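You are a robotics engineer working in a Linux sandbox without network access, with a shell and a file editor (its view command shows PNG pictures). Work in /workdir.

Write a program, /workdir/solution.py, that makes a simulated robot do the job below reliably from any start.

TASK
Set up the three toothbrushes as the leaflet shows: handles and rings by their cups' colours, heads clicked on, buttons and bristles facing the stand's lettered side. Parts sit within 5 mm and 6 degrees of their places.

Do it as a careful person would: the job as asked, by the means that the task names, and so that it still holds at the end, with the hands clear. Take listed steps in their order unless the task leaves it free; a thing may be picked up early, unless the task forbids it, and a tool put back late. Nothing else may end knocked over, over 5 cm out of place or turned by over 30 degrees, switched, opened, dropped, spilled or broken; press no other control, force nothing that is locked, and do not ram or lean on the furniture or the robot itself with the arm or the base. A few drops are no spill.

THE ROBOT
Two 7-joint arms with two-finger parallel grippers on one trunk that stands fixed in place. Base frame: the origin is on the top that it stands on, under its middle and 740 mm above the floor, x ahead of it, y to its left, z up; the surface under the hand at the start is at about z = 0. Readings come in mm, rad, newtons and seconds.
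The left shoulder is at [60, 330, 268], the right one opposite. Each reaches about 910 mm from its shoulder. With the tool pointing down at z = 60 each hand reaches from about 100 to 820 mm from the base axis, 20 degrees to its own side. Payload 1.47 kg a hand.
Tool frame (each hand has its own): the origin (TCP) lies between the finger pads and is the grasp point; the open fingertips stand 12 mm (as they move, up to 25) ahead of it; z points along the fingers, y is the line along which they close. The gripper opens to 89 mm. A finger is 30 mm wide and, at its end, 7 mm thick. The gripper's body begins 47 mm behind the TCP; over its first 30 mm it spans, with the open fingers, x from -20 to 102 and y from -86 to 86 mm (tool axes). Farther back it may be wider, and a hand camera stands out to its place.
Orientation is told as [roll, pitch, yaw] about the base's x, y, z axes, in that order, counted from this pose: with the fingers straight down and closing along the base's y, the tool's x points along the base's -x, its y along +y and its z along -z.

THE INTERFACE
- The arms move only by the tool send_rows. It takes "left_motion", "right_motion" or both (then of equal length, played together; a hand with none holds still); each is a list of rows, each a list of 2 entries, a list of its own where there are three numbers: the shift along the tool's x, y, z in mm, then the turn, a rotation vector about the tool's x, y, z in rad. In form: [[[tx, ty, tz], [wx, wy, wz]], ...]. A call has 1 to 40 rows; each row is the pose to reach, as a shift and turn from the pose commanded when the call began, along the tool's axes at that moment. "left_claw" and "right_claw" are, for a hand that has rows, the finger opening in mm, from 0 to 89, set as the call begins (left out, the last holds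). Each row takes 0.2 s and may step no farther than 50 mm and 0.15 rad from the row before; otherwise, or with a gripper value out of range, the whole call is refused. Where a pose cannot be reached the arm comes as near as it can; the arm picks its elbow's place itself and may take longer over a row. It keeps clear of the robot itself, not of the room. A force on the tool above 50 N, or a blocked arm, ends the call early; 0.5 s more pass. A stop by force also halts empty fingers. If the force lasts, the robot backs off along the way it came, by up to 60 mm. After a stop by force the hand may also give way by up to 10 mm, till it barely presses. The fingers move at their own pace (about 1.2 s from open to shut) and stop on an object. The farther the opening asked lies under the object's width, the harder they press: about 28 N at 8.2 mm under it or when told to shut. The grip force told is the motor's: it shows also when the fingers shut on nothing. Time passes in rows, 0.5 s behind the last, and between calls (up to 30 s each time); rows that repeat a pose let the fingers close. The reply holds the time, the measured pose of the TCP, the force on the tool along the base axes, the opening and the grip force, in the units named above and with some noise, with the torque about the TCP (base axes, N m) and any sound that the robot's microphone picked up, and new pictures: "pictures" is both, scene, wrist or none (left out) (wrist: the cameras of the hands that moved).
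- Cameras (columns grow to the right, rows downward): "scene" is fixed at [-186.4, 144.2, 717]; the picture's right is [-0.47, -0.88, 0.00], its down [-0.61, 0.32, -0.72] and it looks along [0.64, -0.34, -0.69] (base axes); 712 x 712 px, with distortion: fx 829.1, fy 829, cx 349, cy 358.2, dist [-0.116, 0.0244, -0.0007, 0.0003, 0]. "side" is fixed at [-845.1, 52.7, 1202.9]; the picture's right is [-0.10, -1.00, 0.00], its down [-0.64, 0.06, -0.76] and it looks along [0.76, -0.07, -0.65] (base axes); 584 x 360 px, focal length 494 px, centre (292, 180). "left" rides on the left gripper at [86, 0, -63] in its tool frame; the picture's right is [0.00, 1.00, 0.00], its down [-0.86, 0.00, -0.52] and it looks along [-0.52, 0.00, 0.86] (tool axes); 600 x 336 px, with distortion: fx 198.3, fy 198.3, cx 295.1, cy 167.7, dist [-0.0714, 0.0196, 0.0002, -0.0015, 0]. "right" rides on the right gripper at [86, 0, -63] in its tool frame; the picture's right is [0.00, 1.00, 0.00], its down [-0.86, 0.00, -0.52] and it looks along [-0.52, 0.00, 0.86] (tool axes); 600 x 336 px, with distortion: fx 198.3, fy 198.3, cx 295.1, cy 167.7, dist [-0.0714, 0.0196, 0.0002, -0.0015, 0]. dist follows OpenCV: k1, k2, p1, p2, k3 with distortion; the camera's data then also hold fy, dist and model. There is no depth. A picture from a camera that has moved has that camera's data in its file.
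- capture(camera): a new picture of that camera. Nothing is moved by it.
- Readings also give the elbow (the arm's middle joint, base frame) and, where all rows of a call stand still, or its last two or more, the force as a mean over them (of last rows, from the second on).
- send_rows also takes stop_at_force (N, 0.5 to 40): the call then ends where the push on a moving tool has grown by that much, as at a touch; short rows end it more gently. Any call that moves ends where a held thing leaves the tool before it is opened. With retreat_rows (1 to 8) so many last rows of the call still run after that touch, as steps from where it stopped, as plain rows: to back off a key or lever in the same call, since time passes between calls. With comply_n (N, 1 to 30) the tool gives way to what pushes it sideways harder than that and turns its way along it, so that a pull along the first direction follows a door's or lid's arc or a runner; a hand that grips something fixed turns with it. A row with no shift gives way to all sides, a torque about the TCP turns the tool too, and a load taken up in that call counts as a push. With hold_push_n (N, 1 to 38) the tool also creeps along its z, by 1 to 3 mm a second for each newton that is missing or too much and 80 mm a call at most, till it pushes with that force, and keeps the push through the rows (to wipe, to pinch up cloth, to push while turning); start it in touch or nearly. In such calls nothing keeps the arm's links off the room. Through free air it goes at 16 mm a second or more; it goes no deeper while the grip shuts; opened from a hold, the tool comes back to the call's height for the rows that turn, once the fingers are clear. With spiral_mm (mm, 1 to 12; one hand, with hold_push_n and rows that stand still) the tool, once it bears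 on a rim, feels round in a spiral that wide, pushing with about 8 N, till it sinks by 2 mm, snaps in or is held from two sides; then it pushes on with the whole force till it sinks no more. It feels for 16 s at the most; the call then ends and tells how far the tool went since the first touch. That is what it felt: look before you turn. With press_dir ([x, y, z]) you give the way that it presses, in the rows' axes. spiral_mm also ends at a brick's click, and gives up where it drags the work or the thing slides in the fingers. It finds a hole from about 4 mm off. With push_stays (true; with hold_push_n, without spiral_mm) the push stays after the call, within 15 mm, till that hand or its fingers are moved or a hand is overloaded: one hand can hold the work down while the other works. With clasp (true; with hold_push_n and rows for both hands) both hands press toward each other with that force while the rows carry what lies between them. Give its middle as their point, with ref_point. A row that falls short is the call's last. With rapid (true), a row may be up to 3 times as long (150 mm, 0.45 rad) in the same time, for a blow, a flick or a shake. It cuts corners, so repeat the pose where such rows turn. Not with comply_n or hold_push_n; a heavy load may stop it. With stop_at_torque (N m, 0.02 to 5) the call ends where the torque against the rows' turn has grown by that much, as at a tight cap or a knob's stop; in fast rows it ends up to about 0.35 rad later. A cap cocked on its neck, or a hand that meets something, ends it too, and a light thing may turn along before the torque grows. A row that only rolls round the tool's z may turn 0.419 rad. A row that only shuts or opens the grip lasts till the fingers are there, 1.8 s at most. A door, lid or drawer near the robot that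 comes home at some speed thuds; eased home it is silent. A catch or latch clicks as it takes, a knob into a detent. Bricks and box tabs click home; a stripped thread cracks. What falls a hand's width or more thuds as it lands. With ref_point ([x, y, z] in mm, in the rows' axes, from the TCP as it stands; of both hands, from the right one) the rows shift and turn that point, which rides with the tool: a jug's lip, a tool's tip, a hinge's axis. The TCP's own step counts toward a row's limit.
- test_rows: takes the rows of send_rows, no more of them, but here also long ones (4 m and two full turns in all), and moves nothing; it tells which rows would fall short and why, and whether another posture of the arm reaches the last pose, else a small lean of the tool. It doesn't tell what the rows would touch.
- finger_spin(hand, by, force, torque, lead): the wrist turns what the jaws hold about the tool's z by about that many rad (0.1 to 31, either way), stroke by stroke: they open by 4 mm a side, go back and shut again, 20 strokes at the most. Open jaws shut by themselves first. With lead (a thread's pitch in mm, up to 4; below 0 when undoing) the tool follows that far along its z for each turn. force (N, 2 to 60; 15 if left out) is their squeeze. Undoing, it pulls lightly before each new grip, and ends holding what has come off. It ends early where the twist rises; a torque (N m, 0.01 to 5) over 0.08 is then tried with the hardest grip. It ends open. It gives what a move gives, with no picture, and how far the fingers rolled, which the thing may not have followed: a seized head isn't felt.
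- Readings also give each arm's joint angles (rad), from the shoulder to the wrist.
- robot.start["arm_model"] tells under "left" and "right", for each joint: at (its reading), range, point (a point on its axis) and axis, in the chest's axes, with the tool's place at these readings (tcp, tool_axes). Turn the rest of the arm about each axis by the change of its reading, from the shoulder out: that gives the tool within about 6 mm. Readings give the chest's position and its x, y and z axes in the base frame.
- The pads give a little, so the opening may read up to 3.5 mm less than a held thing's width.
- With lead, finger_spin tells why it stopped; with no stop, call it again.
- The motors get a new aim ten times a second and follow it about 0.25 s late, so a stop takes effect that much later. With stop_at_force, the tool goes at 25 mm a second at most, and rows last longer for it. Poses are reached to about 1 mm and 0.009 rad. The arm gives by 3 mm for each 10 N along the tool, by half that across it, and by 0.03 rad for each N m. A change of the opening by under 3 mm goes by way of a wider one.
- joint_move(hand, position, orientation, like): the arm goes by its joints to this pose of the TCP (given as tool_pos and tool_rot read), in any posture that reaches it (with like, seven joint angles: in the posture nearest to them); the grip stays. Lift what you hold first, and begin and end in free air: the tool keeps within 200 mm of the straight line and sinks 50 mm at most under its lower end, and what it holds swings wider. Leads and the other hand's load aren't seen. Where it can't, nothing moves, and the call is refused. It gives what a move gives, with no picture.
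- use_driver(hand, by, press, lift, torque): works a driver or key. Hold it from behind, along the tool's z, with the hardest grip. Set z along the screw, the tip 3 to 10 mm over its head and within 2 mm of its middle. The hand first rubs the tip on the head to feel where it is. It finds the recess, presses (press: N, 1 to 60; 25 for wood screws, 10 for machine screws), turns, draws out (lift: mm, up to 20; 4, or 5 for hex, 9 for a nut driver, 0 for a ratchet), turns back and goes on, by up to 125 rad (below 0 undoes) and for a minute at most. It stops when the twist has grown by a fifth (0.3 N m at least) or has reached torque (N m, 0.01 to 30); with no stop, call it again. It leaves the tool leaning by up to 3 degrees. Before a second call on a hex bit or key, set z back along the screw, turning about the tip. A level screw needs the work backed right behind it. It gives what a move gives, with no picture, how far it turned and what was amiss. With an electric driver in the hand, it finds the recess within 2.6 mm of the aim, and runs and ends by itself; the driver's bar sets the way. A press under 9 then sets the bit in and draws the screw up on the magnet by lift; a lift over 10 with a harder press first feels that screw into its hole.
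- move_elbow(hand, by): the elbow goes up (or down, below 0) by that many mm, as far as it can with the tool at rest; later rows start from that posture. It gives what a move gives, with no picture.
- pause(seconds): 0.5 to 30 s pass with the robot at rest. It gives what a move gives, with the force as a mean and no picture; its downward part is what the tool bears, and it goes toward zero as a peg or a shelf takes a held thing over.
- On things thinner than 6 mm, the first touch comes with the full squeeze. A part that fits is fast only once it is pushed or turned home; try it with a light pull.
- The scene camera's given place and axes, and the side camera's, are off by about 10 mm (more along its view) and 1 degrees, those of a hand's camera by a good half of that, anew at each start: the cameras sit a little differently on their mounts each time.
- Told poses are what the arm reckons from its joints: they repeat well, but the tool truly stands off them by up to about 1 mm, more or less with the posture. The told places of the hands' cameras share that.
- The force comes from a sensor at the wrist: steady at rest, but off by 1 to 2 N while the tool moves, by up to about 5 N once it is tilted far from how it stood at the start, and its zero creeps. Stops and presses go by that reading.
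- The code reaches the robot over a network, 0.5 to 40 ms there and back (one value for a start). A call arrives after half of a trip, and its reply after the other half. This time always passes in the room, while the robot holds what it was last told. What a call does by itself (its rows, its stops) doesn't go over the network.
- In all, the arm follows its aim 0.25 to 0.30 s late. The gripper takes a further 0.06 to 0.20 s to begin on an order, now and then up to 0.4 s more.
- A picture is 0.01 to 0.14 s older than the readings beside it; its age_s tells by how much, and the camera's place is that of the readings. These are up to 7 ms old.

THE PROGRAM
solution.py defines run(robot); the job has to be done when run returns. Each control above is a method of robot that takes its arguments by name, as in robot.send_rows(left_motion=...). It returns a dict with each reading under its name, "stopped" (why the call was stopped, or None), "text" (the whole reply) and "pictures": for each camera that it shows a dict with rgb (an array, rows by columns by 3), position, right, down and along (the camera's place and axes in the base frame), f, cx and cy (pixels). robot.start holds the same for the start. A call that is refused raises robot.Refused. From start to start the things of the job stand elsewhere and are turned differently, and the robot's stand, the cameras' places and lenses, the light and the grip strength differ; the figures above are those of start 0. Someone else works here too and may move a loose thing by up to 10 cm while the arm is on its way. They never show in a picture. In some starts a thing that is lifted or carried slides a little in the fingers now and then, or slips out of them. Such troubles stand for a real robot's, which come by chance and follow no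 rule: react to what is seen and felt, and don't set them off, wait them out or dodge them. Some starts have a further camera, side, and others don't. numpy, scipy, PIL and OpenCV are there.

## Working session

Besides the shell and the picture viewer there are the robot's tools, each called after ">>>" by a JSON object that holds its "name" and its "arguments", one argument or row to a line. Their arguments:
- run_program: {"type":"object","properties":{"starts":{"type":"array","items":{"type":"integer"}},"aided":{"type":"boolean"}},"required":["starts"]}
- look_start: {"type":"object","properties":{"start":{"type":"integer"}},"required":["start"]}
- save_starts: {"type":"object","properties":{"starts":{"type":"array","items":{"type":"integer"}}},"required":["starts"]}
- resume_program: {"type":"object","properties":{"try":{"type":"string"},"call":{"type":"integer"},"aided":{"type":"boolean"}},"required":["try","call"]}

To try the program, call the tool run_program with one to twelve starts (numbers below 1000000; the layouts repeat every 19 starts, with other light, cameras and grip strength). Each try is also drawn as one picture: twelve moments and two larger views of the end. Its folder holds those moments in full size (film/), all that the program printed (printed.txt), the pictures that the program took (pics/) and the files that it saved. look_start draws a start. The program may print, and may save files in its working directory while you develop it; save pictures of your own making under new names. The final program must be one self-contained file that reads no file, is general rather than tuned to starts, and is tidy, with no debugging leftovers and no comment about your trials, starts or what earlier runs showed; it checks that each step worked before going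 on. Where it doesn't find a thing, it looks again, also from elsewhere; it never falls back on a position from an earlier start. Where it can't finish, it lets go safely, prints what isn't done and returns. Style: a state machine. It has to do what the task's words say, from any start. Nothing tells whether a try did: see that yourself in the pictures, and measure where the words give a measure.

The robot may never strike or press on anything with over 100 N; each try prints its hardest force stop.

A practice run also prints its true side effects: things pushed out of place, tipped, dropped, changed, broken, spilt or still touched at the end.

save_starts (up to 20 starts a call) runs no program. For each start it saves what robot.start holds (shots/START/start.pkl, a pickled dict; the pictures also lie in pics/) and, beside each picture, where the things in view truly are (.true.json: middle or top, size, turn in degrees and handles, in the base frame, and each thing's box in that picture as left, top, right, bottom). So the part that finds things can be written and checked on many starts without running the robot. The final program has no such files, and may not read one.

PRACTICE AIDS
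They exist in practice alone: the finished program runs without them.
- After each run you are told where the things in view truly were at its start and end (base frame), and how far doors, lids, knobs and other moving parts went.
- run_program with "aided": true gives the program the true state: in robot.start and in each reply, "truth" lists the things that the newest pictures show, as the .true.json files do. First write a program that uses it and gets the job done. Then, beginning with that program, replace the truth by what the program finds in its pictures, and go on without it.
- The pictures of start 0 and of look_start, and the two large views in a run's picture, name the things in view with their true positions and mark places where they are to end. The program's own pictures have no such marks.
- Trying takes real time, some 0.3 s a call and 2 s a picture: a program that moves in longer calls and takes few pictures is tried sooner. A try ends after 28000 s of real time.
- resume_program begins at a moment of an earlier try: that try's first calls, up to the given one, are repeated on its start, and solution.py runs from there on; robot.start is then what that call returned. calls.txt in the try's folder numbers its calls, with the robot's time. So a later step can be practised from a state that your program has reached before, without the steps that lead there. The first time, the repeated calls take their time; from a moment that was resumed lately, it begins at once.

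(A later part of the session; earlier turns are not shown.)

```bash
cd /workdir; cat dev/p7_job.py
```

```text
# ----------------------------------------------------------------------------
# The job
# ----------------------------------------------------------------------------

HIGH, PARKED = 335.0, 300.0     # TCP heights for looking round and for waiting
OPEN = 89.0
HOVER = 65.0                    # from a grasp up to where the hand looks at the part
LIFT = 45.0
ABOVE_SEAT = 16.0               # from where a part enters its seat up to where the hand looks at both
FEELS = 1.4 * np.array([(0, 0, 0), (1, 0, 0), (-1, 0, 0), (0, 1, 0), (0, -1, 0)])    # offsets tried on a rim
HANDLE_SQUARE, BRUSH_SQUARE = rad(2.5), rad(4.5)     # a part that is turned farther is corrected
MOST_ADJUSTED = rad(20.0)       # a handle that is turned farther is lifted out and put in anew
EASING = rad(1.0)               # by so much more after each correction
MOST_MISSES, MOST_TRIES, MOST_TROUBLES = 3, 24, 40


class State(Enum):
    SURVEY = auto()       # map the bench and find the stand
    CALIBRATE = auto()    # measure the hand cameras on the stand, and find the parts
    CHOOSE = auto()       # take up the next step of the leaflet
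    SEARCH = auto()       # look for a part whose place isn't known
    LOCATE = auto()       # measure it from near by
    PICK = auto()
    NUDGE = auto()        # push a fallen part that can't be got hold of out into the open
    CARRY = auto()        # take it to high above its place, and see whether it has slid
    PLACE = auto()
    INSPECT = auto()      # see whether it sits as it should
    ADJUST = auto()       # turn it square where it sits, and press a head that hasn't clicked
    RECOVER = auto()
    FINISH = auto()
    END = auto()


def first(results):
    return next((result for result in results if result), None)


class Job:
    """Sets up the toothbrushes. Each state is the method of its name, which returns the next state."""

    def __init__(self, robot):
        self.arms = [Arm(robot, "left"), Arm(robot, "right")]
        mast = [Rod((-30, 0, 0), (-60, 0, 600), 55), drum(Pose(), 48, 80),
                block(Pose(), (-135, -38, 78), (66, 38, 104))]
        cameras = [Rod(picture["position"], picture["position"] - 60 * np.array(picture["along"]), 50)
                   for name, picture in robot.start["pictures"].items() if name in ("scene", "side")]
        self.bench = Bench([arm.column() for arm in self.arms], mast + cameras)
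        self.views = []
        self.part = None
        self.setting_down = False     # the part is to be stood on the bench, to be taken anew
        self.unreviewed = list(self.bench.heads.values())
        self.failed_grasps, self.pushed_from = [], []
        self.troubles = 0

    def run(self):
        state = State.SURVEY
        while state is not State.END:
            try:
                state = getattr(self, state.name.lower())()
            except Exception as trouble:    # whatever goes wrong, the run ends in FINISH
                print(f"{state.name.lower()}{f' ({self.part.name})' if self.part else ''}: {trouble}")
                self.troubles += 1
                state = State.RECOVER if self.troubles < MOST_TROUBLES else State.FINISH

    # Getting about

    def other(self, arm):
        return self.arms[arm is self.arms[0]]

    def workers(self):
        return [arm for arm in self.arms if arm.calibrated]

    def solids(self, arm, but=(), parked=False):
        """All that the arm keeps clear of; with parked, the other arm counts as out of the way."""
        other = self.other(arm)
        return self.bench.solids(but) + other.solids(self.parking(other)[0] if parked else other.pose)

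    def travel(self, arm, goal, gap=None, then=()):
        """Moves to goal if there is a clear way."""
        opening = arm.gap if gap is None else gap
        way = arm.route(goal, self.solids(arm), opening, then)
        if not way:
            return False
        self.other(arm).try_anew()
        if opening < arm.gap - 3:
            arm.set_gap(opening)
        try:
            if arm.load:
                arm.follow(way, in_free_air=True)
                arm.touch(goal, 6)      # the load may have slid down
            else:
                arm.follow(way + stretch(way[-1], goal, 35.0), gap, in_free_air=True)
        except Bump:
            arm.missed += [goal, *then]
            raise
        return True

    def parking(self, arm):
        """Poses in which the arm can wait, those clear of the other arm's work first."""
        work = [self.other(arm).shoulder] + [thing.pose.p for thing in (self.bench.stand, self.part)
                                             if thing and thing.pose]
        lanes = [Rod(a * FLAT, b * FLAT, 0) for a, b in itertools.combinations_with_replacement(work, 2)]
        outward = np.sign(arm.shoulder[1] - self.other(arm).shoulder[1])
        poses = [arm.easy_pose(arm.shoulder * FLAT + radius * level(outward * rad(degrees)) + PARKED * UP, roll)
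                 for degrees in range(-70, 131, 10) for radius in (210, 270, 330, 390) for roll in (2, 0, -2)]
        clear = arm.clearance(poses, self.bench.furniture(), OPEN).min(0) > 15
        poses = [arm.pose, *itertools.compress(poses, clear)]
        p, R = stacked(poses)
        corners = np.array([p, p + 60 * R[..., 0], posture(arm.shoulder, p, R)[0]]) * FLAT
        fingers, camera, elbow = np.min([lane.distance(corners) for lane in lanes], 0)
        room = np.minimum(np.minimum(fingers, camera), 340) + np.minimum(elbow, 280) / 2
        ways = [norm(pose.p - arm.pose.p) + 100 * apart(pose, arm.pose)[1] for pose in poses]
        return [poses[k] for k in np.argsort(0.04 * np.array(ways) - room)]

    def park(self, arm):
        """Takes the arm out of the other's way; where it can't go straight there, it first draws back."""
        for _ in range(0 if arm.hemmed_in else 3):
            if any(pose is arm.pose or self.travel(arm, pose) for pose in self.parking(arm)[:24]):
                return
            arm.draw_back(self.solids(arm))
        arm.hemmed_in = True

    def use(self, arm):
        self.park(self.other(arm))
        self.arm = arm
        return arm

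    def costs(self, arm, poses, solids, gap, least=2.0):
        """How awkward each tool pose is; inf for those out of reach or too near to something."""
        strain, room = arm.strain(poses), arm.clearance(poses, solids, gap).min(0)
        crowding = np.maximum(260 - norm((stacked(poses)[0] - self.other(arm).shoulder) * FLAT), 0) / 130
        costs = strain ** 2 + np.maximum(15 - room, 0) / 15 + crowding
        costs += 2 * np.sum(separations(poses, arm.missed) < 40, 0)
        return np.where((strain < 1.05) & (room > least), costs, np.inf)

    def map_room(self, rack_height):
        self.bench.map_room(self.views, rack_height)
        for arm in self.arms:
            arm.walls = self.bench.walls[:3]

    def look_round(self, arm, place, heights):
        """Views in three directions from above the place."""
        views = []
        for roll in np.copysign(2, arm.roll) * np.array([1, 0, -1]):
            if any(self.travel(arm, arm.easy_pose((*place[:2], z), roll), OPEN) for z in heights):
                views.append(arm.look())
        return views

    def lookouts(self, skip=0):
        """Views from above where the hand is, then from above other places; so many are left for the end."""
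        here, spots = self.arm.pose.p, lattice((230, 460), (0, -280, 280, -560, 560), (0,))
        spots = sorted(spots[self.bench.top.distance(spots) < -100], key=lambda spot: norm(spot - here))
        lookouts = [(self.arm, here)]
        for spot in spots:
            arm = min(self.workers() or self.arms, key=lambda arm: abs(norm(spot - arm.shoulder) - 480))
            lookouts.append((arm, spot))
        for arm, spot in lookouts[skip:] + lookouts[:skip]:
            yield self.look_round(arm if spot is here else self.use(arm), spot, (260, 300, HIGH))

    def go_to_look(self, point, heading, gap):
        """Brings a hand above the point, its camera looking as nearly along heading as it can; false if none can."""
        ways = lattice(rad(np.arange(-180, 180, 20)), rad(np.array([0, -15, 15, -30, 30])), (0, 50, 90))
        poses = [Pose(point + (HOVER + min(away, 50)) * UP - 2 * max(away - 50, 0) * level(heading + off),
                      aim(heading + off, lean)) for off, lean, away in ways]
        options = []
        for arm in self.workers():
            costs = self.costs(arm, poses, self.solids(arm, parked=True), gap, ROOM)
            costs += ways ** 2 @ (1.0, 1.0, 1e-4) + 0.3 * (arm is not self.arm)
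            best = [*cheapest(costs, 8), *np.argmin(costs.reshape(-1, 15), 1) + np.arange(0, len(costs), 15)]
            options += [(costs[k], arm, poses[k]) for k in set(best)]
        return any(self.travel(self.use(arm), pose, gap) for arm, pose in ranked(options))

    def glances(self):
        """A view from where the hand is, then views from a little farther back, from either side and from ahead."""
        arm, here = self.arm, self.arm.command
        yield arm.look()
        for step in ((-55, 0, 0), (-100, 0, 0), (0, 60, 0), (0, -60, 0), (50, 0, 0)):
            pose = here.shifted(turn(0, 0, heading_of(here)) @ step)
            if np.isfinite(self.costs(arm, [pose], self.solids(arm), arm.gap, ROOM)[0]) and self.travel(arm, pose):
                yield arm.look()

    def sight(self, part):
        """Measures a loose part that the hand is above; if it isn't there, looks whether it is near by."""
        views = []
        for view in itertools.islice(self.glances(), 3):
            if self.bench.confirm(part, view):
                return True
            views.append(view)
        part.forget()
        self.bench.find(part, views)
        return False

    # Choosing grasps

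    def handiest(self, part, poses):
        """Those of the lying poses from which a hand can best stand the part up."""
        grasps = [tips_at(part.middle(pose) - 12 * UP, bearing(pose.axis) + side, rad(lean), part.WIDTH)
                  for pose in poses for side, lean in ((0, -42), (np.pi, 42))]
        costs = [self.costs(arm, grasps, self.bench.solids([part]), part.OPENING) for arm in self.workers()]
        return [poses[k] for k in cheapest(np.min(costs, 0).reshape(-1, 2).min(1), 20)] or poses

    def targets(self, part):
        """The poses that the part may be brought to; what can't be stood up is first laid where there is room."""
        spins = rad(np.arange(0, 360, 20))
        if self.setting_down:
            spots = self.bench.free_spots(part)
            standing = [upright(spot + part.LET_GO * UP, spin) for spot in spots for spin in spins]
            lying = [part.resting(Pose(spot - part.height / 2 * level(spin), aim(spin, np.pi / 2)))
                     for spot in spots for spin in spins[::2]]
            return standing + self.handiest(part, lying)
        seat = self.bench.seat(part)
        return [seat.spun(spin) for spin in spins] if isinstance(part, Ring) else [seat]

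    def placings(self, arm, grip, targets, solids):
        """Cost and tool pose for each target that the part can be brought to when held so, the best first."""
        poses = [target @ grip.inverse() for target in targets]
        costs = self.costs(arm, poses, solids, self.part.OPENING)
        costs += [abs(wrap(heading_of(pose) - self.bench.stand.pose.yaw - np.pi / 2)) / 10 for pose in poses]
        costs += [norm(target.p - arm.pose.p) / 1500 * self.setting_down + 2 * target.tilt for target in targets]
        flat = np.where([target.tilt > 1 for target in targets], costs, np.inf)
        return [(costs[k], poses[k]) for k in dict.fromkeys(cheapest(costs, 6) + cheapest(flat, 4))]

    def holds(self, part):
        """The arms and ways to hold the part with which it can be put in place, the best first."""
        ways, penalties = zip(*part.grasps())
        poses, targets, options = [part.grasp(*way) for way in ways], self.targets(part), []
        penalties = penalties + np.sum(separations(poses, self.failed_grasps) < 27, 0)
        for arm in self.workers():
            solids = self.solids(arm, [part], parked=True)
            costs = self.costs(arm, poses, solids, part.OPENING) + penalties + 0.2 * (arm is not self.arm)
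            for k in cheapest(costs, 16):
                for cost, _ in self.placings(arm, poses[k].inverse() @ part.pose, targets, solids)[:1]:
                    options.append((costs[k] + cost, arm, ways[k]))
        return ranked(options)

    def can_carry(self, part, grasp):
        """Whether the hand, which is above the part, would have a way on from there with it."""
        laden, solids = copy.copy(self.arm), self.solids(self.arm, [part])
        laden.load, laden.grip = part, grasp.inverse() @ part.pose
        return any(laden.route(pose.shifted(self.rise()), solids, part.OPENING, [pose])
                   for _, pose in self.placings(laden, laden.grip, self.targets(part), solids))

    def hover_over(self, part):
        """Brings a hand above the part; returns the way in which it is to hold it, if there is one.
        What lies, or can't be taken straight to its place, is to be set down on the way."""
        for self.setting_down in (True,) if part.lying else (False, True):
            for arm, way in self.holds(part):
                grasp = part.grasp(*way)
                if self.travel(self.use(arm), grasp.shifted(HOVER * UP), part.OPENING, [grasp]):
                    if part.at_seat or self.can_carry(part, grasp):
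                        return way
        return None

    def strokes(self, part):
        """The arms, first poses and shifts with which shut fingers can push the part into the open, the best first."""
        turns = lattice(rad(np.arange(0, 360, 20)), rad(np.array([0, -25, 25, -45, -55, -65])))
        pushes = [(shift, cost + more, point) for shift, cost in self.bench.ways_out(part)
                  for point, more in part.contacts(unit(shift))]
        options = []
        for arm in self.workers():
            solids = self.solids(arm, [part], parked=True)
            for shift, cost, point in pushes:
                starts = [tips_at(point, heading, lean, 0) for heading, lean in turns]
                beside = [part] if part.distance(point) > 0 else []
                costs = cost + self.costs(arm, starts, solids + beside, 0, 0.5) + np.abs(turns[:, 1])
                costs += sum(norm((point - tried) * FLAT) < 20 for tried in self.pushed_from)
                for k in cheapest(costs, 2):
                    on = [starts[k].shifted(share * shift) for share in (0.25, 0.5, 0.75, 1)]
                    options.append((costs[k] + self.costs(arm, on, solids, 0, 0.5).max(), arm, starts[k], shift))
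        return ranked(options)

    def grab(self, part, way):
        """Closes the hand, which is above the part, on it; false if it isn't seen where it was."""
        arm, expected = self.arm, part.grasp(*way)
        self.failed_grasps.append(expected)
        part.misses += 1
        if not self.sight(part) or not part.measured:
            return False
        grasp = part.grasp(*way)
        shift, angle = apart(grasp, expected)
        if shift > 10 or angle > rad(12) or not self.travel(arm, grasp.shifted(HOVER * UP)):
            return False
        if arm.touch(grasp, 5) and arm.pose.p[2] > grasp.p[2] + 3:
            raise Trouble("the fingers met something on the way down")
        arm.set_gap(0)
        if abs(arm.gap - part.WIDTH) > 6:
            raise Trouble("the fingers didn't close on it")
        self.failed_grasps.pop()
        arm.take(part)
        return True

    # Putting in place

    def check_grip(self, view):
        """Measures how the part sits in the fingers, where it may have slid."""
        arm, part = self.arm, self.part
        held = view.tool @ arm.grip
        pivot = min(held.local(view.tool.p)[2], part.height - 4)
        fits = [measure(part, held, [view], (*GRIPPED, part.TWIST), part.faced, pivot)]
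        fits += [measure(part, held.shifted(-slid * UP), [view], (*SLID, part.TWIST), part.faced, pivot)
                 for slid in range(0, part.SLIDE + 1, 5)]
        pose, agrees = max(fits, key=lambda found: found[1] + 0.15 * (found is fits[0]))
        if agrees > AGREES:
            arm.grip = view.tool.inverse() @ pose
        loose = agrees < 0.3 or pose.local(view.tool.p)[2] > part.HOLD + 15
        if loose and isinstance(part, Head) and not self.setting_down:
            raise Trouble("it hangs too loosely in the fingers to be pressed on")

    def sight_both(self):
        """Measures the held part and, from here or near by, its seat."""
        views = self.glances()
        view = next(views)
        self.check_grip(view)
        if self.setting_down or any(self.bench.track_seat(self.part, view) for view in itertools.chain([view], views)):
            return
        self.bench.handles[self.part.colour].done = False
        raise Trouble("its place isn't in sight")

    def push_home(self, goal):
        """Lowers the part, feeling round where it meets a rim, and clicks a head on; true if it went all the way."""
        arm, part = self.arm, self.part
        if self.setting_down:
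            return arm.touch(goal.shifted(-35 * UP), 3, 1.5)
        for feel in FEELS @ turn(0, 0, heading_of(goal)).T:
            aim_at = goal.shifted(feel)
            if feel.any():
                arm.glide(Pose((*aim_at.p[:2], arm.pose.p[2] + 5), goal.R))
            arm.touch(aim_at.shifted(-part.SINK * UP), part.FEEL, 1.5)
            if arm.pose.p[2] < goal.p[2] + part.HOME:
                break
        else:
            return False
        return self.click(aim_at) if isinstance(part, Head) else True

    def click(self, goal):
        """Presses the held head down; true if it snaps on or bears on the handle."""
        for depth in (8, 13):
            reply = self.arm.press(goal.shifted(-depth * UP), 26)
            self.part.clicked = "snap" in reply["text"]
            if self.part.clicked or depth == 13 and self.arm.pose.p[2] > goal.p[2] - 9:
                self.part.at_seat = True
                self.part.presses += 1
                return True
        return False

    def rise(self):
        """From the part's place up to where the hand looks at both."""
        return (ABOVE_SEAT + (0 if self.setting_down else self.part.ENTRY)) * UP

    def approach(self, rise):
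        """Brings the held part above a place for it; returns the tool's pose for that place."""
        placings = self.placings(self.arm, self.arm.grip, self.targets(self.part), self.solids(self.arm))
        return first(self.travel(self.arm, pose.shifted(rise), then=[pose]) and pose for _, pose in placings)

    # States

    def survey(self):
        for arm in self.arms:
            self.views += self.look_round(arm, arm.pose.p, [HIGH])
        for views in itertools.chain([[]], self.lookouts()):
            self.views += views
            self.map_room(FULL_RACK)
            if self.bench.find_stand(self.views) and self.bench.leaflet:
                break
        return State.CALIBRATE if self.bench.stand.pose else State.FINISH

    def calibrate(self):
        bench = self.bench
        arms = sorted(self.arms, key=lambda arm: abs(norm(bench.stand.pose.p - arm.shoulder) - 500))
        for arm in arms * 2:
            if arm.calibrated:
                continue
            self.use(arm)
            reach = (bench.stand.pose.p - arm.shoulder) * FLAT
            place = arm.shoulder + unit(reach) * np.clip(norm(reach), 290, 580)
            views = self.look_round(arm, place, (140, 180, 220, 260, 300))
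            if self.travel(arm, Pose((*arm.pose.p[:2], 280), arm.command.R)):
                views.append(arm.look())
            if bench.calibrate(arm, views, bool(self.workers())):
                self.views += views
                bench.stand.face_lettering([view for view in self.views if view.arm.calibrated])
            elif not self.workers():
                bench.find_stand(views)
        if not self.workers():
            raise Trouble("the views of the stand don't agree")
        self.arm = self.arm if self.arm.calibrated else self.workers()[0]
        self.views = [view for view in self.views if view.arm.calibrated]
        self.map_room(BARE_RACK)
        for part in bench.parts:
            bench.find(part, self.views, [False])
        bench.lower_head_rack()
        return State.CHOOSE

    def choose(self):
        """Finds what is missing; then goes by the leaflet: all handles, all rings, all heads, a last look."""
        parts = [part for part in self.bench.parts if not part.done]
        stuck = {part.colour for part in parts if part.tries >= MOST_TRIES}
        parts = sorted((part for part in parts if part.colour not in stuck), key=lambda part: bool(part.pose))
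        if parts:
            self.part = parts[0]
            self.part.tries += 1
            return State.INSPECT if self.part.at_seat else State.LOCATE if self.part.pose else State.SEARCH
        self.unreviewed = [head for head in self.unreviewed if head.colour not in stuck]
        if self.unreviewed:
            self.part = self.unreviewed.pop()
            return State.INSPECT
        return State.FINISH

    def search(self):
        for views in self.lookouts(len(self.part.decoys)):
            if self.bench.find(self.part, views):
                return State.CHOOSE
        self.part.tries += MOST_TRIES // 3
        self.part.at_seat, self.part.decoys = self.bench.handles[self.part.colour].done, []
        raise Trouble("not found")

    def locate(self):
        part = self.part
        for side in rad(np.array([0, 120, 240, 60, 180])):
            ahead = bearing(part.pose.axis) if part.lying else part.pose.yaw
            point = part.middle(part.pose) + 20 * UP if part.lying else part.grasp(0, 0, part.HOLD).p
            if part.measured or not self.go_to_look(point, ahead + np.pi / 2 + side, part.OPENING):
                break
            if not self.sight(part):
                return State.CHOOSE
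        if part.views:
            return State.PICK if part.measured else State.NUDGE
        part.misses += 1
        if part.misses > 1:
            part.forget()
        raise Trouble("no hand can look at it")

    def pick(self):
        part = self.part
        way = (part.misses < MOST_MISSES or self.bench.racked(part)) and self.hover_over(part)
        if not way:
            return State.NUDGE
        lift = LIFT / 3 if part.lying else LIFT
        if not self.grab(part, way):
            return State.CHOOSE
        part.presses = 0
        self.arm.glide(self.arm.command.shifted(lift * UP), 12)
        return State.CARRY if part.SLIDE and not self.setting_down else State.PLACE

    def nudge(self):
        part = self.part
        part.misses = 0
        for arm, start, shift in [] if self.bench.racked(part) else self.strokes(part)[:30]:
            if self.travel(self.use(arm), start.shifted(HOVER * UP), 0, [start, start.shifted(shift)]):
                self.pushed_from.append(start((0, 0, fingertip(0))))
                hooked = arm.clearance([start], [part], 0).min() < 0
                part.lose_sight()
                if arm.touch(start.shifted(-2 * UP), 3, 2.5) and not hooked:
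                    arm.glide(arm.command.shifted(UP))
                arm.shove(shift)
                arm.glide(arm.command.shifted(HOVER * UP), 15)
                return State.CHOOSE
        part.views = []
        part.tries += MOST_TRIES // 8
        raise Trouble("no hand can get at it")

    def carry(self):
        if self.approach(self.rise() + self.part.SLIDE * UP):
            self.check_grip(self.arm.look())
        return State.PLACE

    def place(self):
        arm, part, rise = self.arm, self.part, self.rise()
        for _ in range(4):
            goal = self.approach(rise)
            if not goal:
                raise Trouble("there is no way to its place")
            expected = goal @ arm.grip
            self.sight_both()
            target = min(self.targets(part), key=lambda target: np.dot(apart(target, expected), (1, 100)))
            shift, angle = apart(target @ arm.grip.inverse(), goal)
            goal = target @ arm.grip.inverse()
            if shift > 20 or angle > rad(10) or not self.travel(arm, goal.shifted(rise)):
                continue
            if self.push_home(goal):
                arm.release(target.shifted(-part.LET_GO * UP) if self.setting_down and target.tilt < 1 else target)
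                part.at_seat = not self.setting_down
                part.faced *= part.at_seat
                arm.glide(arm.command.shifted(HOVER * UP), 15)
                return State.INSPECT if part.at_seat else State.CHOOSE
            arm.glide(goal.shifted(rise), 8)
        raise Trouble("it doesn't go into its place")

    def inspect(self):
        part, bench = self.part, self.bench
        part.done, handle = False, bench.handles[part.colour]
        point = bench.seat(part)((0, 0, max(part.HOLD, 26)))
        if not self.go_to_look(point, bench.stand.pose.yaw + np.pi / 2, part.OPENING):
            raise Trouble("no hand can look at it")
        view = next(filter(bench.track_stand, self.glances()), None)
        if not view:
            raise Trouble("the stand isn't in sight")
        part.at_seat = bench.check_seat(part, view)
        if not part.at_seat:
            return State.CHOOSE
        askew = max(abs(bench.askew(part)), abs(bench.askew(handle))) - EASING * min(part.corrections, 3)
        if isinstance(part, Ring):
            handle.done &= askew < BRUSH_SQUARE
        elif part is handle and (not part.faced or askew > MOST_ADJUSTED):
            part.at_seat = False
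        elif askew > HANDLE_SQUARE if part is handle else askew > BRUSH_SQUARE or not part.clicked:
            return State.ADJUST
        part.done = part.at_seat
        return State.CHOOSE

    def adjust(self):
        part, bench = self.part, self.bench
        lag = wrap(bench.handles[part.colour].pose.yaw - part.pose.yaw) * part.clicked    # these two turn as one
        part.corrections += 1
        way = self.hover_over(part)
        if way and self.grab(part, way):
            arm = self.arm
            held = arm.pose @ arm.grip
            target = held.spun(wrap(bench.stand.pose.yaw - held.yaw) - lag / 2)
            arm.glide(target @ arm.grip.inverse(), 5)
            if isinstance(part, Head) and not part.clicked:
                self.click(Pose(target.p * FLAT + part.SEAT * UP, target.R) @ arm.grip.inverse())
            arm.release(target)
            arm.glide(arm.command.shifted(HOVER * UP), 15)
        return State.CHOOSE

    def recover(self):
        arm, part = self.arm, self.part
        arm.call("pause", seconds=3)
        if isinstance(arm.load, Head) and not part.presses and not self.setting_down:
            self.bench.rings[part.colour].done = False
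        if arm.holding and part.at_seat:
            arm.release(self.bench.seat(part))
            part.at_seat = True
        if arm.holding:
            self.setting_down = True
            arm.draw_back(self.solids(arm))
            self.park(self.other(arm))
            return State.PLACE
        if arm.load:
            arm.lose()
            part.at_seat = norm((arm.pose(arm.grip.p) - self.bench.seat(part).p) * FLAT) < 25
        if arm.gap < OPEN / 2:
            arm.set_gap(part.OPENING if part else OPEN)
        arm.draw_back(self.solids(arm))
        if not self.bench.stand.pose:
            return State.SURVEY
        return State.CHOOSE if part else State.CALIBRATE

    def finish(self):
        arm = self.arm
        try:
            if arm.holding:
                with contextlib.suppress(Bump):
                    arm.touch(Pose(arm.pose.p * FLAT, arm.command.R), 4)
                arm.release(arm.pose @ arm.grip)
                arm.glide(arm.command.shifted(HOVER * UP), 15)
            self.park(arm)
        except Exception as trouble:
            print(f"finish: {trouble}")
        missing = [part.name for part in self.bench.parts if not part.done]
        print(f"Not done: {', '.join(missing)}." if missing else "The three toothbrushes are set up.")
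        return State.END


def run(robot):
    Job(robot).run()
```

```bash
cd /workdir; cat dev/p5_things.py
```

```text
# ----------------------------------------------------------------------------
# The things of the job. Each has its front (button, bristles, lettering) toward its own -y.
# ----------------------------------------------------------------------------

FRONT = np.array([0.0, -1.0, 0.0])


def circle(radius, z, count):
    """Points round the z axis, beginning at the front."""
    return around(Pose(), radius, z, np.linspace(-np.pi / 2, 1.5 * np.pi, count, endpoint=False))


def facing(pose, eye):
    """The cosine of the angle about the pose's z between its front and the eye."""
    return unit(pose.local(eye)[:2]) @ FRONT[:2]


def likeness(view, paint, p, R, inside, outside):
    """For each frame: how well the paint fills the inside points and spares the outside ones."""
    inside, outside = (points @ R.transpose(0, 2, 1) + p[:, None] for points in (inside, outside))
    return view.share(paint, inside) - view.share(paint, outside)


def tips_at(point, heading, lean, gap):
    """The tool's pose with the fingertips' lowest edge at the point, or just above the bench there."""
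    R = aim(heading, lean)
    return Pose((*point[:2], max(point[2], 1.5)) - R @ (15 * np.sign(lean), 0, fingertip(gap)), R)


def axes_toward(eye, p, axis):
    """Axes with this z whose front is turned to the eye."""
    x = unit(np.cross(p - eye, axis))
    return np.stack(np.broadcast_arrays(x, np.cross(axis, x), axis), -1)


class Part:
    """A turned part; its pose lies at the middle of its foot, with z along it.

    PROFILE lists (z, radius). INSIDE and OUTSIDE are points in and beside its outline as seen from
    the front. MARK shows MARK_PAINT where the front is. RACKED is its foot's height in its rack,
    SEAT that in the finished toothbrush, and ENTRY how far it slides to get there. It is lowered to
    SINK under its seat or till it bears with the force FEEL, and is in if it gets within HOME of the seat.
    In the fingers its turn about its axis is known to TWIST, and it can slide down by SLIDE without
    falling. LET_GO is how far over the bench it may be when the fingertips get there.
    """

    MARK, TWIST, SLIDE, LET_GO = None, 0.05, 45, 0.0

    def __init__(self, name, colour, paint):
        self.name, self.colour, self.paint = name, colour, paint
        self.height, self.girth = self.PROFILE[-1][0], self.PROFILE[0][1]
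        self.pose, self.views, self.decoys = None, [], []
        self.faced = 0.0      # how clearly its front has been seen
        self.held = self.at_seat = self.clicked = self.done = False
        self.tries = self.misses = self.corrections = self.presses = 0

    @property
    def lying(self):
        return bool(self.pose.tilt > rad(40))

    @property
    def measured(self):
        """Whether its pose is known well enough to choose a grasp."""
        return len(self.views) > self.lying and (self.lying or self.faced > 0 or self.MARK is None)

    def forget(self):
        """It isn't where it seemed to be; if no near view ever showed it there, that was something else."""
        if not self.views:
            self.decoys.append(self.middle(self.pose))
        self.pose, self.misses = None, 0

    def lose_sight(self):
        """A hand is about to move it."""
        self.pose, self.views, self.decoys, self.misses = None, [], [], 0

    def middle(self, pose):
        return pose((0, 0, self.height / 2))

    def reversed(self, pose):
        """The pose in which its painted body lies in the same place the other way round."""
        return pose @ Pose((0, 0, self.BODY), turn(0, np.pi, 0))

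    def resting(self, pose):
        """The nearest pose in which it lies level on the bench, with its y upright."""
        axis = unit(pose.axis * FLAT)
        foot = (self.middle(pose) - axis * self.height / 2) * FLAT + self.girth * UP
        return Pose(foot, np.column_stack([np.cross(UP, axis), UP, axis]))

    def radius(self, z):
        return np.interp(z, *np.transpose(self.PROFILE))

    def hull(self, below):
        """Points round the part, and on to so far below its foot."""
        heights = np.linspace(-below, self.height, self.height // 14 + 3)
        return np.concatenate([circle(self.radius(z), z, 8) for z in heights])

    def distance(self, points):
        q = self.pose.local(points)
        z = q[..., 2]
        return np.maximum(norm(q[..., :2]) - np.clip(self.radius(z), 7, self.girth), np.maximum(-z, z - self.height))

    def likeness(self, view, p, axis):
        return likeness(view, self.paint, p, axes_toward(view.camera.p, p, axis), self.INSIDE, self.OUTSIDE)

    def alike(self, pose, views):
        """The mean likeness of one pose in the views that show it."""
        scores = np.array([self.likeness(view, pose.p[None], pose.axis[None]) for view in views])
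        return np.nansum(scores) / max(np.isfinite(scores).sum(), 1)

    def top_seen(self, pose, views):
        """How clearly the views show its top end where this pose has it, beyond what its outline tells."""
        return 0.0

    def guesses(self, view, allowed, foot):
        """The poses that best explain the picture: upright with the foot at this height, or lying (None)."""
        if foot is None:
            spots = view.painted(self.paint, self.girth, 500, allowed)
            axis = np.tile(level(rad(np.arange(0, 360, 7.5))), (len(spots), 1))
            spots = np.repeat(spots, 48, 0)
        else:
            spots = view.painted(self.paint, foot + self.INSIDE[0, 2], 4000, allowed)
            axis = np.tile(UP, (len(spots), 1))
        R = axes_toward(view.camera.p, spots, axis)
        p = spots - R @ self.INSIDE[0]
        poses = [Pose(p[k], R[k]) for k in best_apart(self.likeness(view, p, axis), spots, 0.4, 25, 5)]
        return [self.resting(pose) for pose in poses] if foot is None else poses

    def turned_to_mark(self, pose, view):
        """The pose spun so that its front lies on the mark in the picture; None if none shows."""
        angles = rad(np.arange(0, 360, 4))
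        poses = [pose.spun(angle) for angle in angles]
        shares = np.nan_to_num(view.share(self.MARK_PAINT, np.array([spun(self.MARK) for spun in poses])))
        shares *= [facing(spun, view.camera.p) > self.MARK_SEEN for spun in poses]
        if shares.max() < 0.5:
            return None
        near = np.abs(wrap(angles - angles[np.argmax(shares)])) < rad(40)
        return pose.spun(bearing((shares ** 4 * near) @ level(angles)))

    def clarity(self, pose, eye):
        """How well its front can be measured from there."""
        return 1.0

    def nip(self, lean):
        """The point in the tool frame that is to lie on the upright part's axis, at the grasp's height."""
        return np.zeros(3)

    def grasp(self, offset, lean, height):
        """The tool's pose on the part, turned by offset from facing its front (lying: from facing its top)."""
        point = self.pose((0, 0, height))
        if self.lying:
            return tips_at(point - 12 * UP, bearing(self.pose.axis) + offset, lean, self.WIDTH)
        R = aim(self.pose.yaw + np.pi / 2 + offset, lean)
        return Pose(point - R @ self.nip(lean), R)

    def contacts(self, direction):
        """The places behind it from where fingertips can push it this way, with their costs:
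        low down, or else just under its top, over something low that it lies against."""
        for z in self.LYING_HOLDS if self.lying else (4,):
            behind = self.pose((0, 0, z)) - np.arange(0, 200, 2)[:, None] * direction
            rises = (-5, self.girth - 2) if self.lying and self.radius(z) == self.girth else (-5,)
            for room, rise in itertools.product((12, 20), rises):
                yield behind[np.argmax(self.distance(behind) > room)] + rise * UP, 2.5 * (rise > 0)

    def settled(self, grip):
        """Its pose in the tool frame once the fingers have centred it and laid it along their faces."""
        height, between = grip.local((0, 0, 15))[2], np.array([1.0, 0.0, 1.0])
        R = turn(*np.cross(grip.axis, unit(grip.axis * between))) @ grip.R
        return Pose(grip((0, 0, height)) * between - height * R[:, 2], R)

    def grasps(self):
        """Offset, lean and height of each way to hold the part, with its cost."""
        if self.lying:      # fingers that lean toward its foot still point down when it has been stood up
            ways = itertools.product((0, 180), (0, -20, 20), (55, 42, 30, 15, 0, -15, -30, -50), self.LYING_HOLDS)
            return [((rad(side + skew), rad(lean if side else -lean), height),
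                     abs(lean - 42) / 60 + abs(skew) / 25 + 0.3 * self.LYING_HOLDS.index(height))
                    for side, skew, lean, height in ways]
        return [((rad(offset), rad(lean), self.HOLD), cost + abs(lean) / 60 + max(lean, 0) / 90)
                for offset, cost in self.OFFSETS for lean in (0, -12, 12, -24, 24, -36, 36)]


class Handle(Part):
    PROFILE = ((0, 13.7), (80, 13.7), (95, 13.5), (110, 13.0), (125, 11.9), (138, 11.0), (138.1, 7.3),
               (146, 7.3), (146.1, 2.2), (166, 2.2))
    INSIDE = lattice((0, -7, 7), (0,), (105, 35, 50, 65, 80, 118, 130))
    OUTSIDE = np.concatenate([lattice((-21, 21), (0,), (70, 90, 110, 130)), lattice((-6, 6), (12,), (160, 170))])
    NECK = lattice((-3, 3), (0,), (141, 144))
    MARK, MARK_PAINT, MARK_SEEN = lattice((-3.5, 0, 3.5), (-14,), (91.5, 94, 96.5)), "grey", 0.35
    RACKED, SEAT, ENTRY = 5.0, 8.0, 26.0
    SINK, FEEL, HOME = 8.0, 4.0, 12.0
    BODY, HOLD, LYING_HOLDS, OPENING, WIDTH = 138.0, 130.0, (62.0, 124.0, 35.0, 12.0), 52.0, 25.0
    OFFSETS = [(offset, (offset / 70) ** 2) for offset in (0, -20, 20, -40, 40)] + [(-90, 1.2), (90, 1.2), (180, 1.2)]

    def __init__(self, colour):
        super().__init__(f"{colour} handle", colour, colour)
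        self.ringed = False

    def likeness(self, view, p, axis):
        """The pale neck tells its ends apart."""
        R = axes_toward(view.camera.p, p, axis)
        neck = view.share("grey", self.NECK @ R.transpose(0, 2, 1) + p[:, None])
        return super().likeness(view, p, axis) * (0.8 + 0.2 * np.nan_to_num(neck))

    def top_seen(self, pose, views):
        """The neck is white, and the shaft hides the bench."""
        neck, shaft = pose(lattice((-4, 0, 4), (0,), (141, 143, 145))), pose(lattice((0,), (0,), range(146, 163, 4)))
        shares = np.array([view.share("white", neck) - view.share("bench", shaft) for view in views])
        return np.nansum(shares) / max(np.isfinite(shares).sum(), 1)

    def clarity(self, pose, eye):
        return facing(pose, eye) ** 2 * norm(unit(eye - pose(self.MARK[0])) * FLAT)

    def crown(self, pose, eye):
        """The edges of the shoulder round the neck, or of the ring that sits there."""
        if self.ringed:
            return Ring.top(self.paint, pose.shifted(138 * pose.axis), eye)
        far = end_arc(self.paint, pose, 11.0, 138, 1, eye, 10, 1.5)
        far.valid = np.abs(np.linspace(-1.5, 1.5, 10)) > 0.9
        return [far, arc(self.paint, pose, 7.3, 138, bearing(pose.local(eye)), 1.2, 8, hole=True)]

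    def front(self, pose, eye):
        """The rim of the button."""
        round_x = circle(1.0, 0, 16)[:, [0, 2, 1]]
        rim, beside = (pose(round_x * radius + (0, -13.7, 94)) for radius in (6.1, 5.6))
        return [Edge("white", rim, beside, facing(pose, eye) > 0.45)]

    def outline(self, pose, eye, faced):
        heights = np.arange(6, 136, 4.0)
        sunk = not self.held and pose.p[2] > 2.5 and pose.tilt < rad(40)
        edges = flanks(self.paint, pose, self.PROFILE, heights, eye)
        edges.append(end_arc(self.paint, pose, 13.4, 0, -1, eye, 8))
        for edge, hidden in zip(edges, (heights < 55, heights < 55, True)):
            edge.valid = edge.valid & ~np.logical_and(sunk, hidden)
        return edges + self.crown(pose, eye) + (self.front(pose, eye) if faced else [])


class Ring(Part):
    PROFILE = ((0, 11.5), (8, 11.5))
    INSIDE, OUTSIDE = circle(9.5, 6.5, 10), circle(18, 0, 14)
    RACKED, SEAT, ENTRY = 16.0, 146.0, 28.0
    SINK, FEEL, HOME, SLIDE, LET_GO = 4.0, 3.0, 4.0, 0, 22.0
    BODY, HOLD, LYING_HOLDS, OPENING, WIDTH = 8.0, 1.0, (4.0,), 42.0, 22.5
    OFFSETS = [(offset, 0.0) for offset in range(0, 360, 20)]

    def __init__(self, colour):
        super().__init__(f"{colour} ring", colour, colour)

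    def likeness(self, view, p, axis):
        """From any side it is a small patch with other paint all round."""
        eye, middle = view.camera.p, (p + 4 * axis)[:, None]
        body = self.INSIDE @ axes_toward(eye, p, axis).transpose(0, 2, 1) + p[:, None]
        halo = self.OUTSIDE @ axes_toward(view.camera((100, 0, 0)), p, unit(p - eye)).transpose(0, 2, 1) + middle
        return view.share(self.paint, body) - 1.6 * view.share(self.paint, halo)

    @staticmethod
    def top(paint, pose, eye):
        near = bearing(pose.local(eye))
        return [end_arc(paint, pose, 11.2, 8, 1, eye, 12, 1.5), arc(paint, pose, 7.5, 8, near, 1.0, 6, hole=True)]

    def outline(self, pose, eye, faced):
        return self.top(self.paint, pose, eye) + [end_arc(self.paint, pose, 11.2, 0, -1, eye, 12, 1.5)]

    def contacts(self, direction):
        """The fingertips' edge also catches in its hole."""
        yield from super().contacts(direction)
        if not self.lying:
            yield self.pose((0, 0, self.height - 2)), 1.0

    def nip(self, lean):
        """Only the fingertips' lower corners reach down beside it."""
        return np.array([9 * np.sign(lean), 0, fingertip(self.WIDTH)]) - 6 * abs(np.sin(lean)) * aim(0, lean)[2]


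class Head(Part):
    PROFILE = ((0, 8.1), (19, 8.1), (36, 4.0), (52, 3.4), (54, 11.5), (79, 11.5))
    INSIDE = np.concatenate([lattice((0,), (0,), (14, 4, 24, 34, 44, 54)), lattice((-3.5, 3.5), (0,), (8, 18, 62, 72))])
    OUTSIDE = np.concatenate([lattice((-14, 14), (0,), (8, 24, 38)), lattice((-4, 4), (-12,), (-10,)),
                              lattice((-4, 4), (12,), (92,))])
    MARK, MARK_PAINT, MARK_SEEN = lattice((0,), (-5, -6.5, -8, -9.5), (76.5,)), "blue", -2.0
    RACKED, SEAT, ENTRY = 12.0, 154.0, 20.0
    SINK, FEEL, HOME, TWIST = -6.0, 7.0, 12.0, 0.002
    BODY, HOLD, LYING_HOLDS, OPENING, WIDTH = 79.0, 57.0, (50.0, 66.0, 12.0), 29.0, 11.0
    OFFSETS = [(0, 0.0), (180, 1.2)]

    def __init__(self, colour):
        super().__init__(f"head for the {colour} handle", colour, "white")

    def settled(self, grip):
        """The fingers also turn its flat sides square to them."""
        across = bearing(grip.R[1])
        return super().settled(grip if self.lying else grip.spun(wrap(2 * across) / 2))

    def front(self, pose, eye):
        """The sides of the blue middle row of tufts."""
        ahead = facing(pose, eye) > 0.9
        return [edge for side in (-1, 1) for edge in (
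            line("blue", pose, (1.4 * side, -10.8, 57), (1.4 * side, -10.8, 76), (-side, 0, 0), 10, ahead),
            line("blue", pose, (1.4 * side, -9, 76), (1.4 * side, -4, 76), (-side, 0, 0), 4))]

    def outline(self, pose, eye, faced):
        edges = flanks("white", pose, self.PROFILE, np.arange(2, 42, 3.0), eye)
        edges.append(end_arc("white", pose, 8.1, 0, -1, eye, 8, 1.1))
        if not faced:
            return edges
        ahead = facing(pose, eye) > 0.9
        plate = [line("white", pose, (5.8 * side, -1, 68), (5.8 * side, -1, 77), (-side, 0, 0), 5, ahead)
                 for side in (-1, 1)]
        ends = [line("blue", pose, (-0.4, -10.8, 56.1), (0.4, -10.8, 56.1), UP, 3, ahead)]
        return edges + plate + ends + self.front(pose, eye)


class Stand:
    """The charging stand; its pose lies on the bench under the middle cup."""

    SPACING = 76.0
    RIM, BESIDE = circle(20, 33, 12), circle(32, 32, 12)

    def __init__(self):
        self.pose = self.order = None

    def cup(self, colour, pose=None):
        return (pose or self.pose) @ Pose((self.SPACING * (self.order.index(colour) - 1), 0, 0))

    def solids(self):
        """The plate and the three cups."""
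        return ([block(self.pose, (-115, -46, 0), (115, 34, 9))]
                + [drum(self.cup(colour), 24.5, 34) for colour in self.order])

    def outline(self, pose, eye, filled=()):
        edges = []
        for colour in self.order:
            cup = self.cup(colour, pose)
            seen = cup.local(eye)
            edges.append(end_arc(colour, cup, 24.7, 30.1, -1, eye, 14, 1.5))
            if colour not in filled:
                near, far = (arc(colour, cup, 14.7, 29.8, bearing(seen) + side, 1.25, 10, hole=True)
                             for side in (0, np.pi))
                near.valid = near.valid & (norm(seen[:2]) < 0.8 * (seen[2] - 34))
                edges += [near, far, end_arc(colour, cup, 24.4, 33, 1, eye)]
        return edges

    def search(self, view, allowed):
        """Score, pose and order of colours of the best row of three rims in the picture."""
        def rims(colour, p):
            return likeness(view, colour, p, np.tile(np.eye(3), (len(p), 1, 1)), self.RIM, self.BESIDE)

        best, yaws = (0.0, None, None), rad(np.arange(0, 360, 2))
        for order in [self.order] if self.order else [COLOURS[k:] + COLOURS[:k] for k in range(3)]:
            spots = view.painted(order[1], 33, 2000, allowed) - self.RIM[0]
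            middle = rims(order[1], spots)
            for k in best_apart(middle, spots, 0.2, 12, 4):
                reach = self.SPACING * level(yaws)
                scores = np.nan_to_num([rims(order[0], spots[k] - reach), rims(order[2], spots[k] + reach)])
                scores = cv2.blur((middle[k] + scores.sum(0))[:, None] / 3, (1, 3))[:, 0]
                if scores.max() > best[0]:
                    best = scores.max(), upright(spots[k], yaws[np.argmax(scores)]), order
        return best

    def face_lettering(self, views):
        """Turns the pose's front to the side that bears the lettering."""
        ink = np.zeros(2)
        for view, (k, side) in itertools.product(views, enumerate((-1, 1))):
            band = self.pose(lattice(np.arange(-70, 70), side * np.arange(22, 45), (8,))).reshape(140, -1, 3)
            shade = sample(view.rgb.min(2), view.project(band))
            print_on_white = cv2.morphologyEx(shade, cv2.MORPH_BLACKHAT, np.ones((1, 11)))
            ink[k] += np.mean(print_on_white * (shade + print_on_white > 130))
        if ink[1] > ink[0]:
            self.pose, self.order = self.pose.spun(np.pi), self.order[::-1]


class Leaflet:
    """The leaning leaflet; its pose lies at the middle of its lower edge."""

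    HALF, DEPTH, TOP = 210.0, 193.0, np.array([0.0, 153.0, 265.0])

    def __init__(self, pose):
        self.pose = pose

    def solid(self):
        box = block(self.pose, (-self.HALF, -2, 0), (self.HALF, self.DEPTH, self.TOP[2]))
        face = self.pose.R @ unit(np.cross((1, 0, 0), self.TOP))
        return Block([*box.normals, face], [*box.offsets, face @ self.pose.p + 3])

    def outline(self, pose):
        ends = [np.array([side * self.HALF, 0, 0]) for side in (-1, 1)]
        return ([line("white", pose, *ends, self.TOP / 265, 40)]
                + [line("white", pose, end, end + 0.5 * self.TOP, -end / self.HALF, 12) for end in ends])
```

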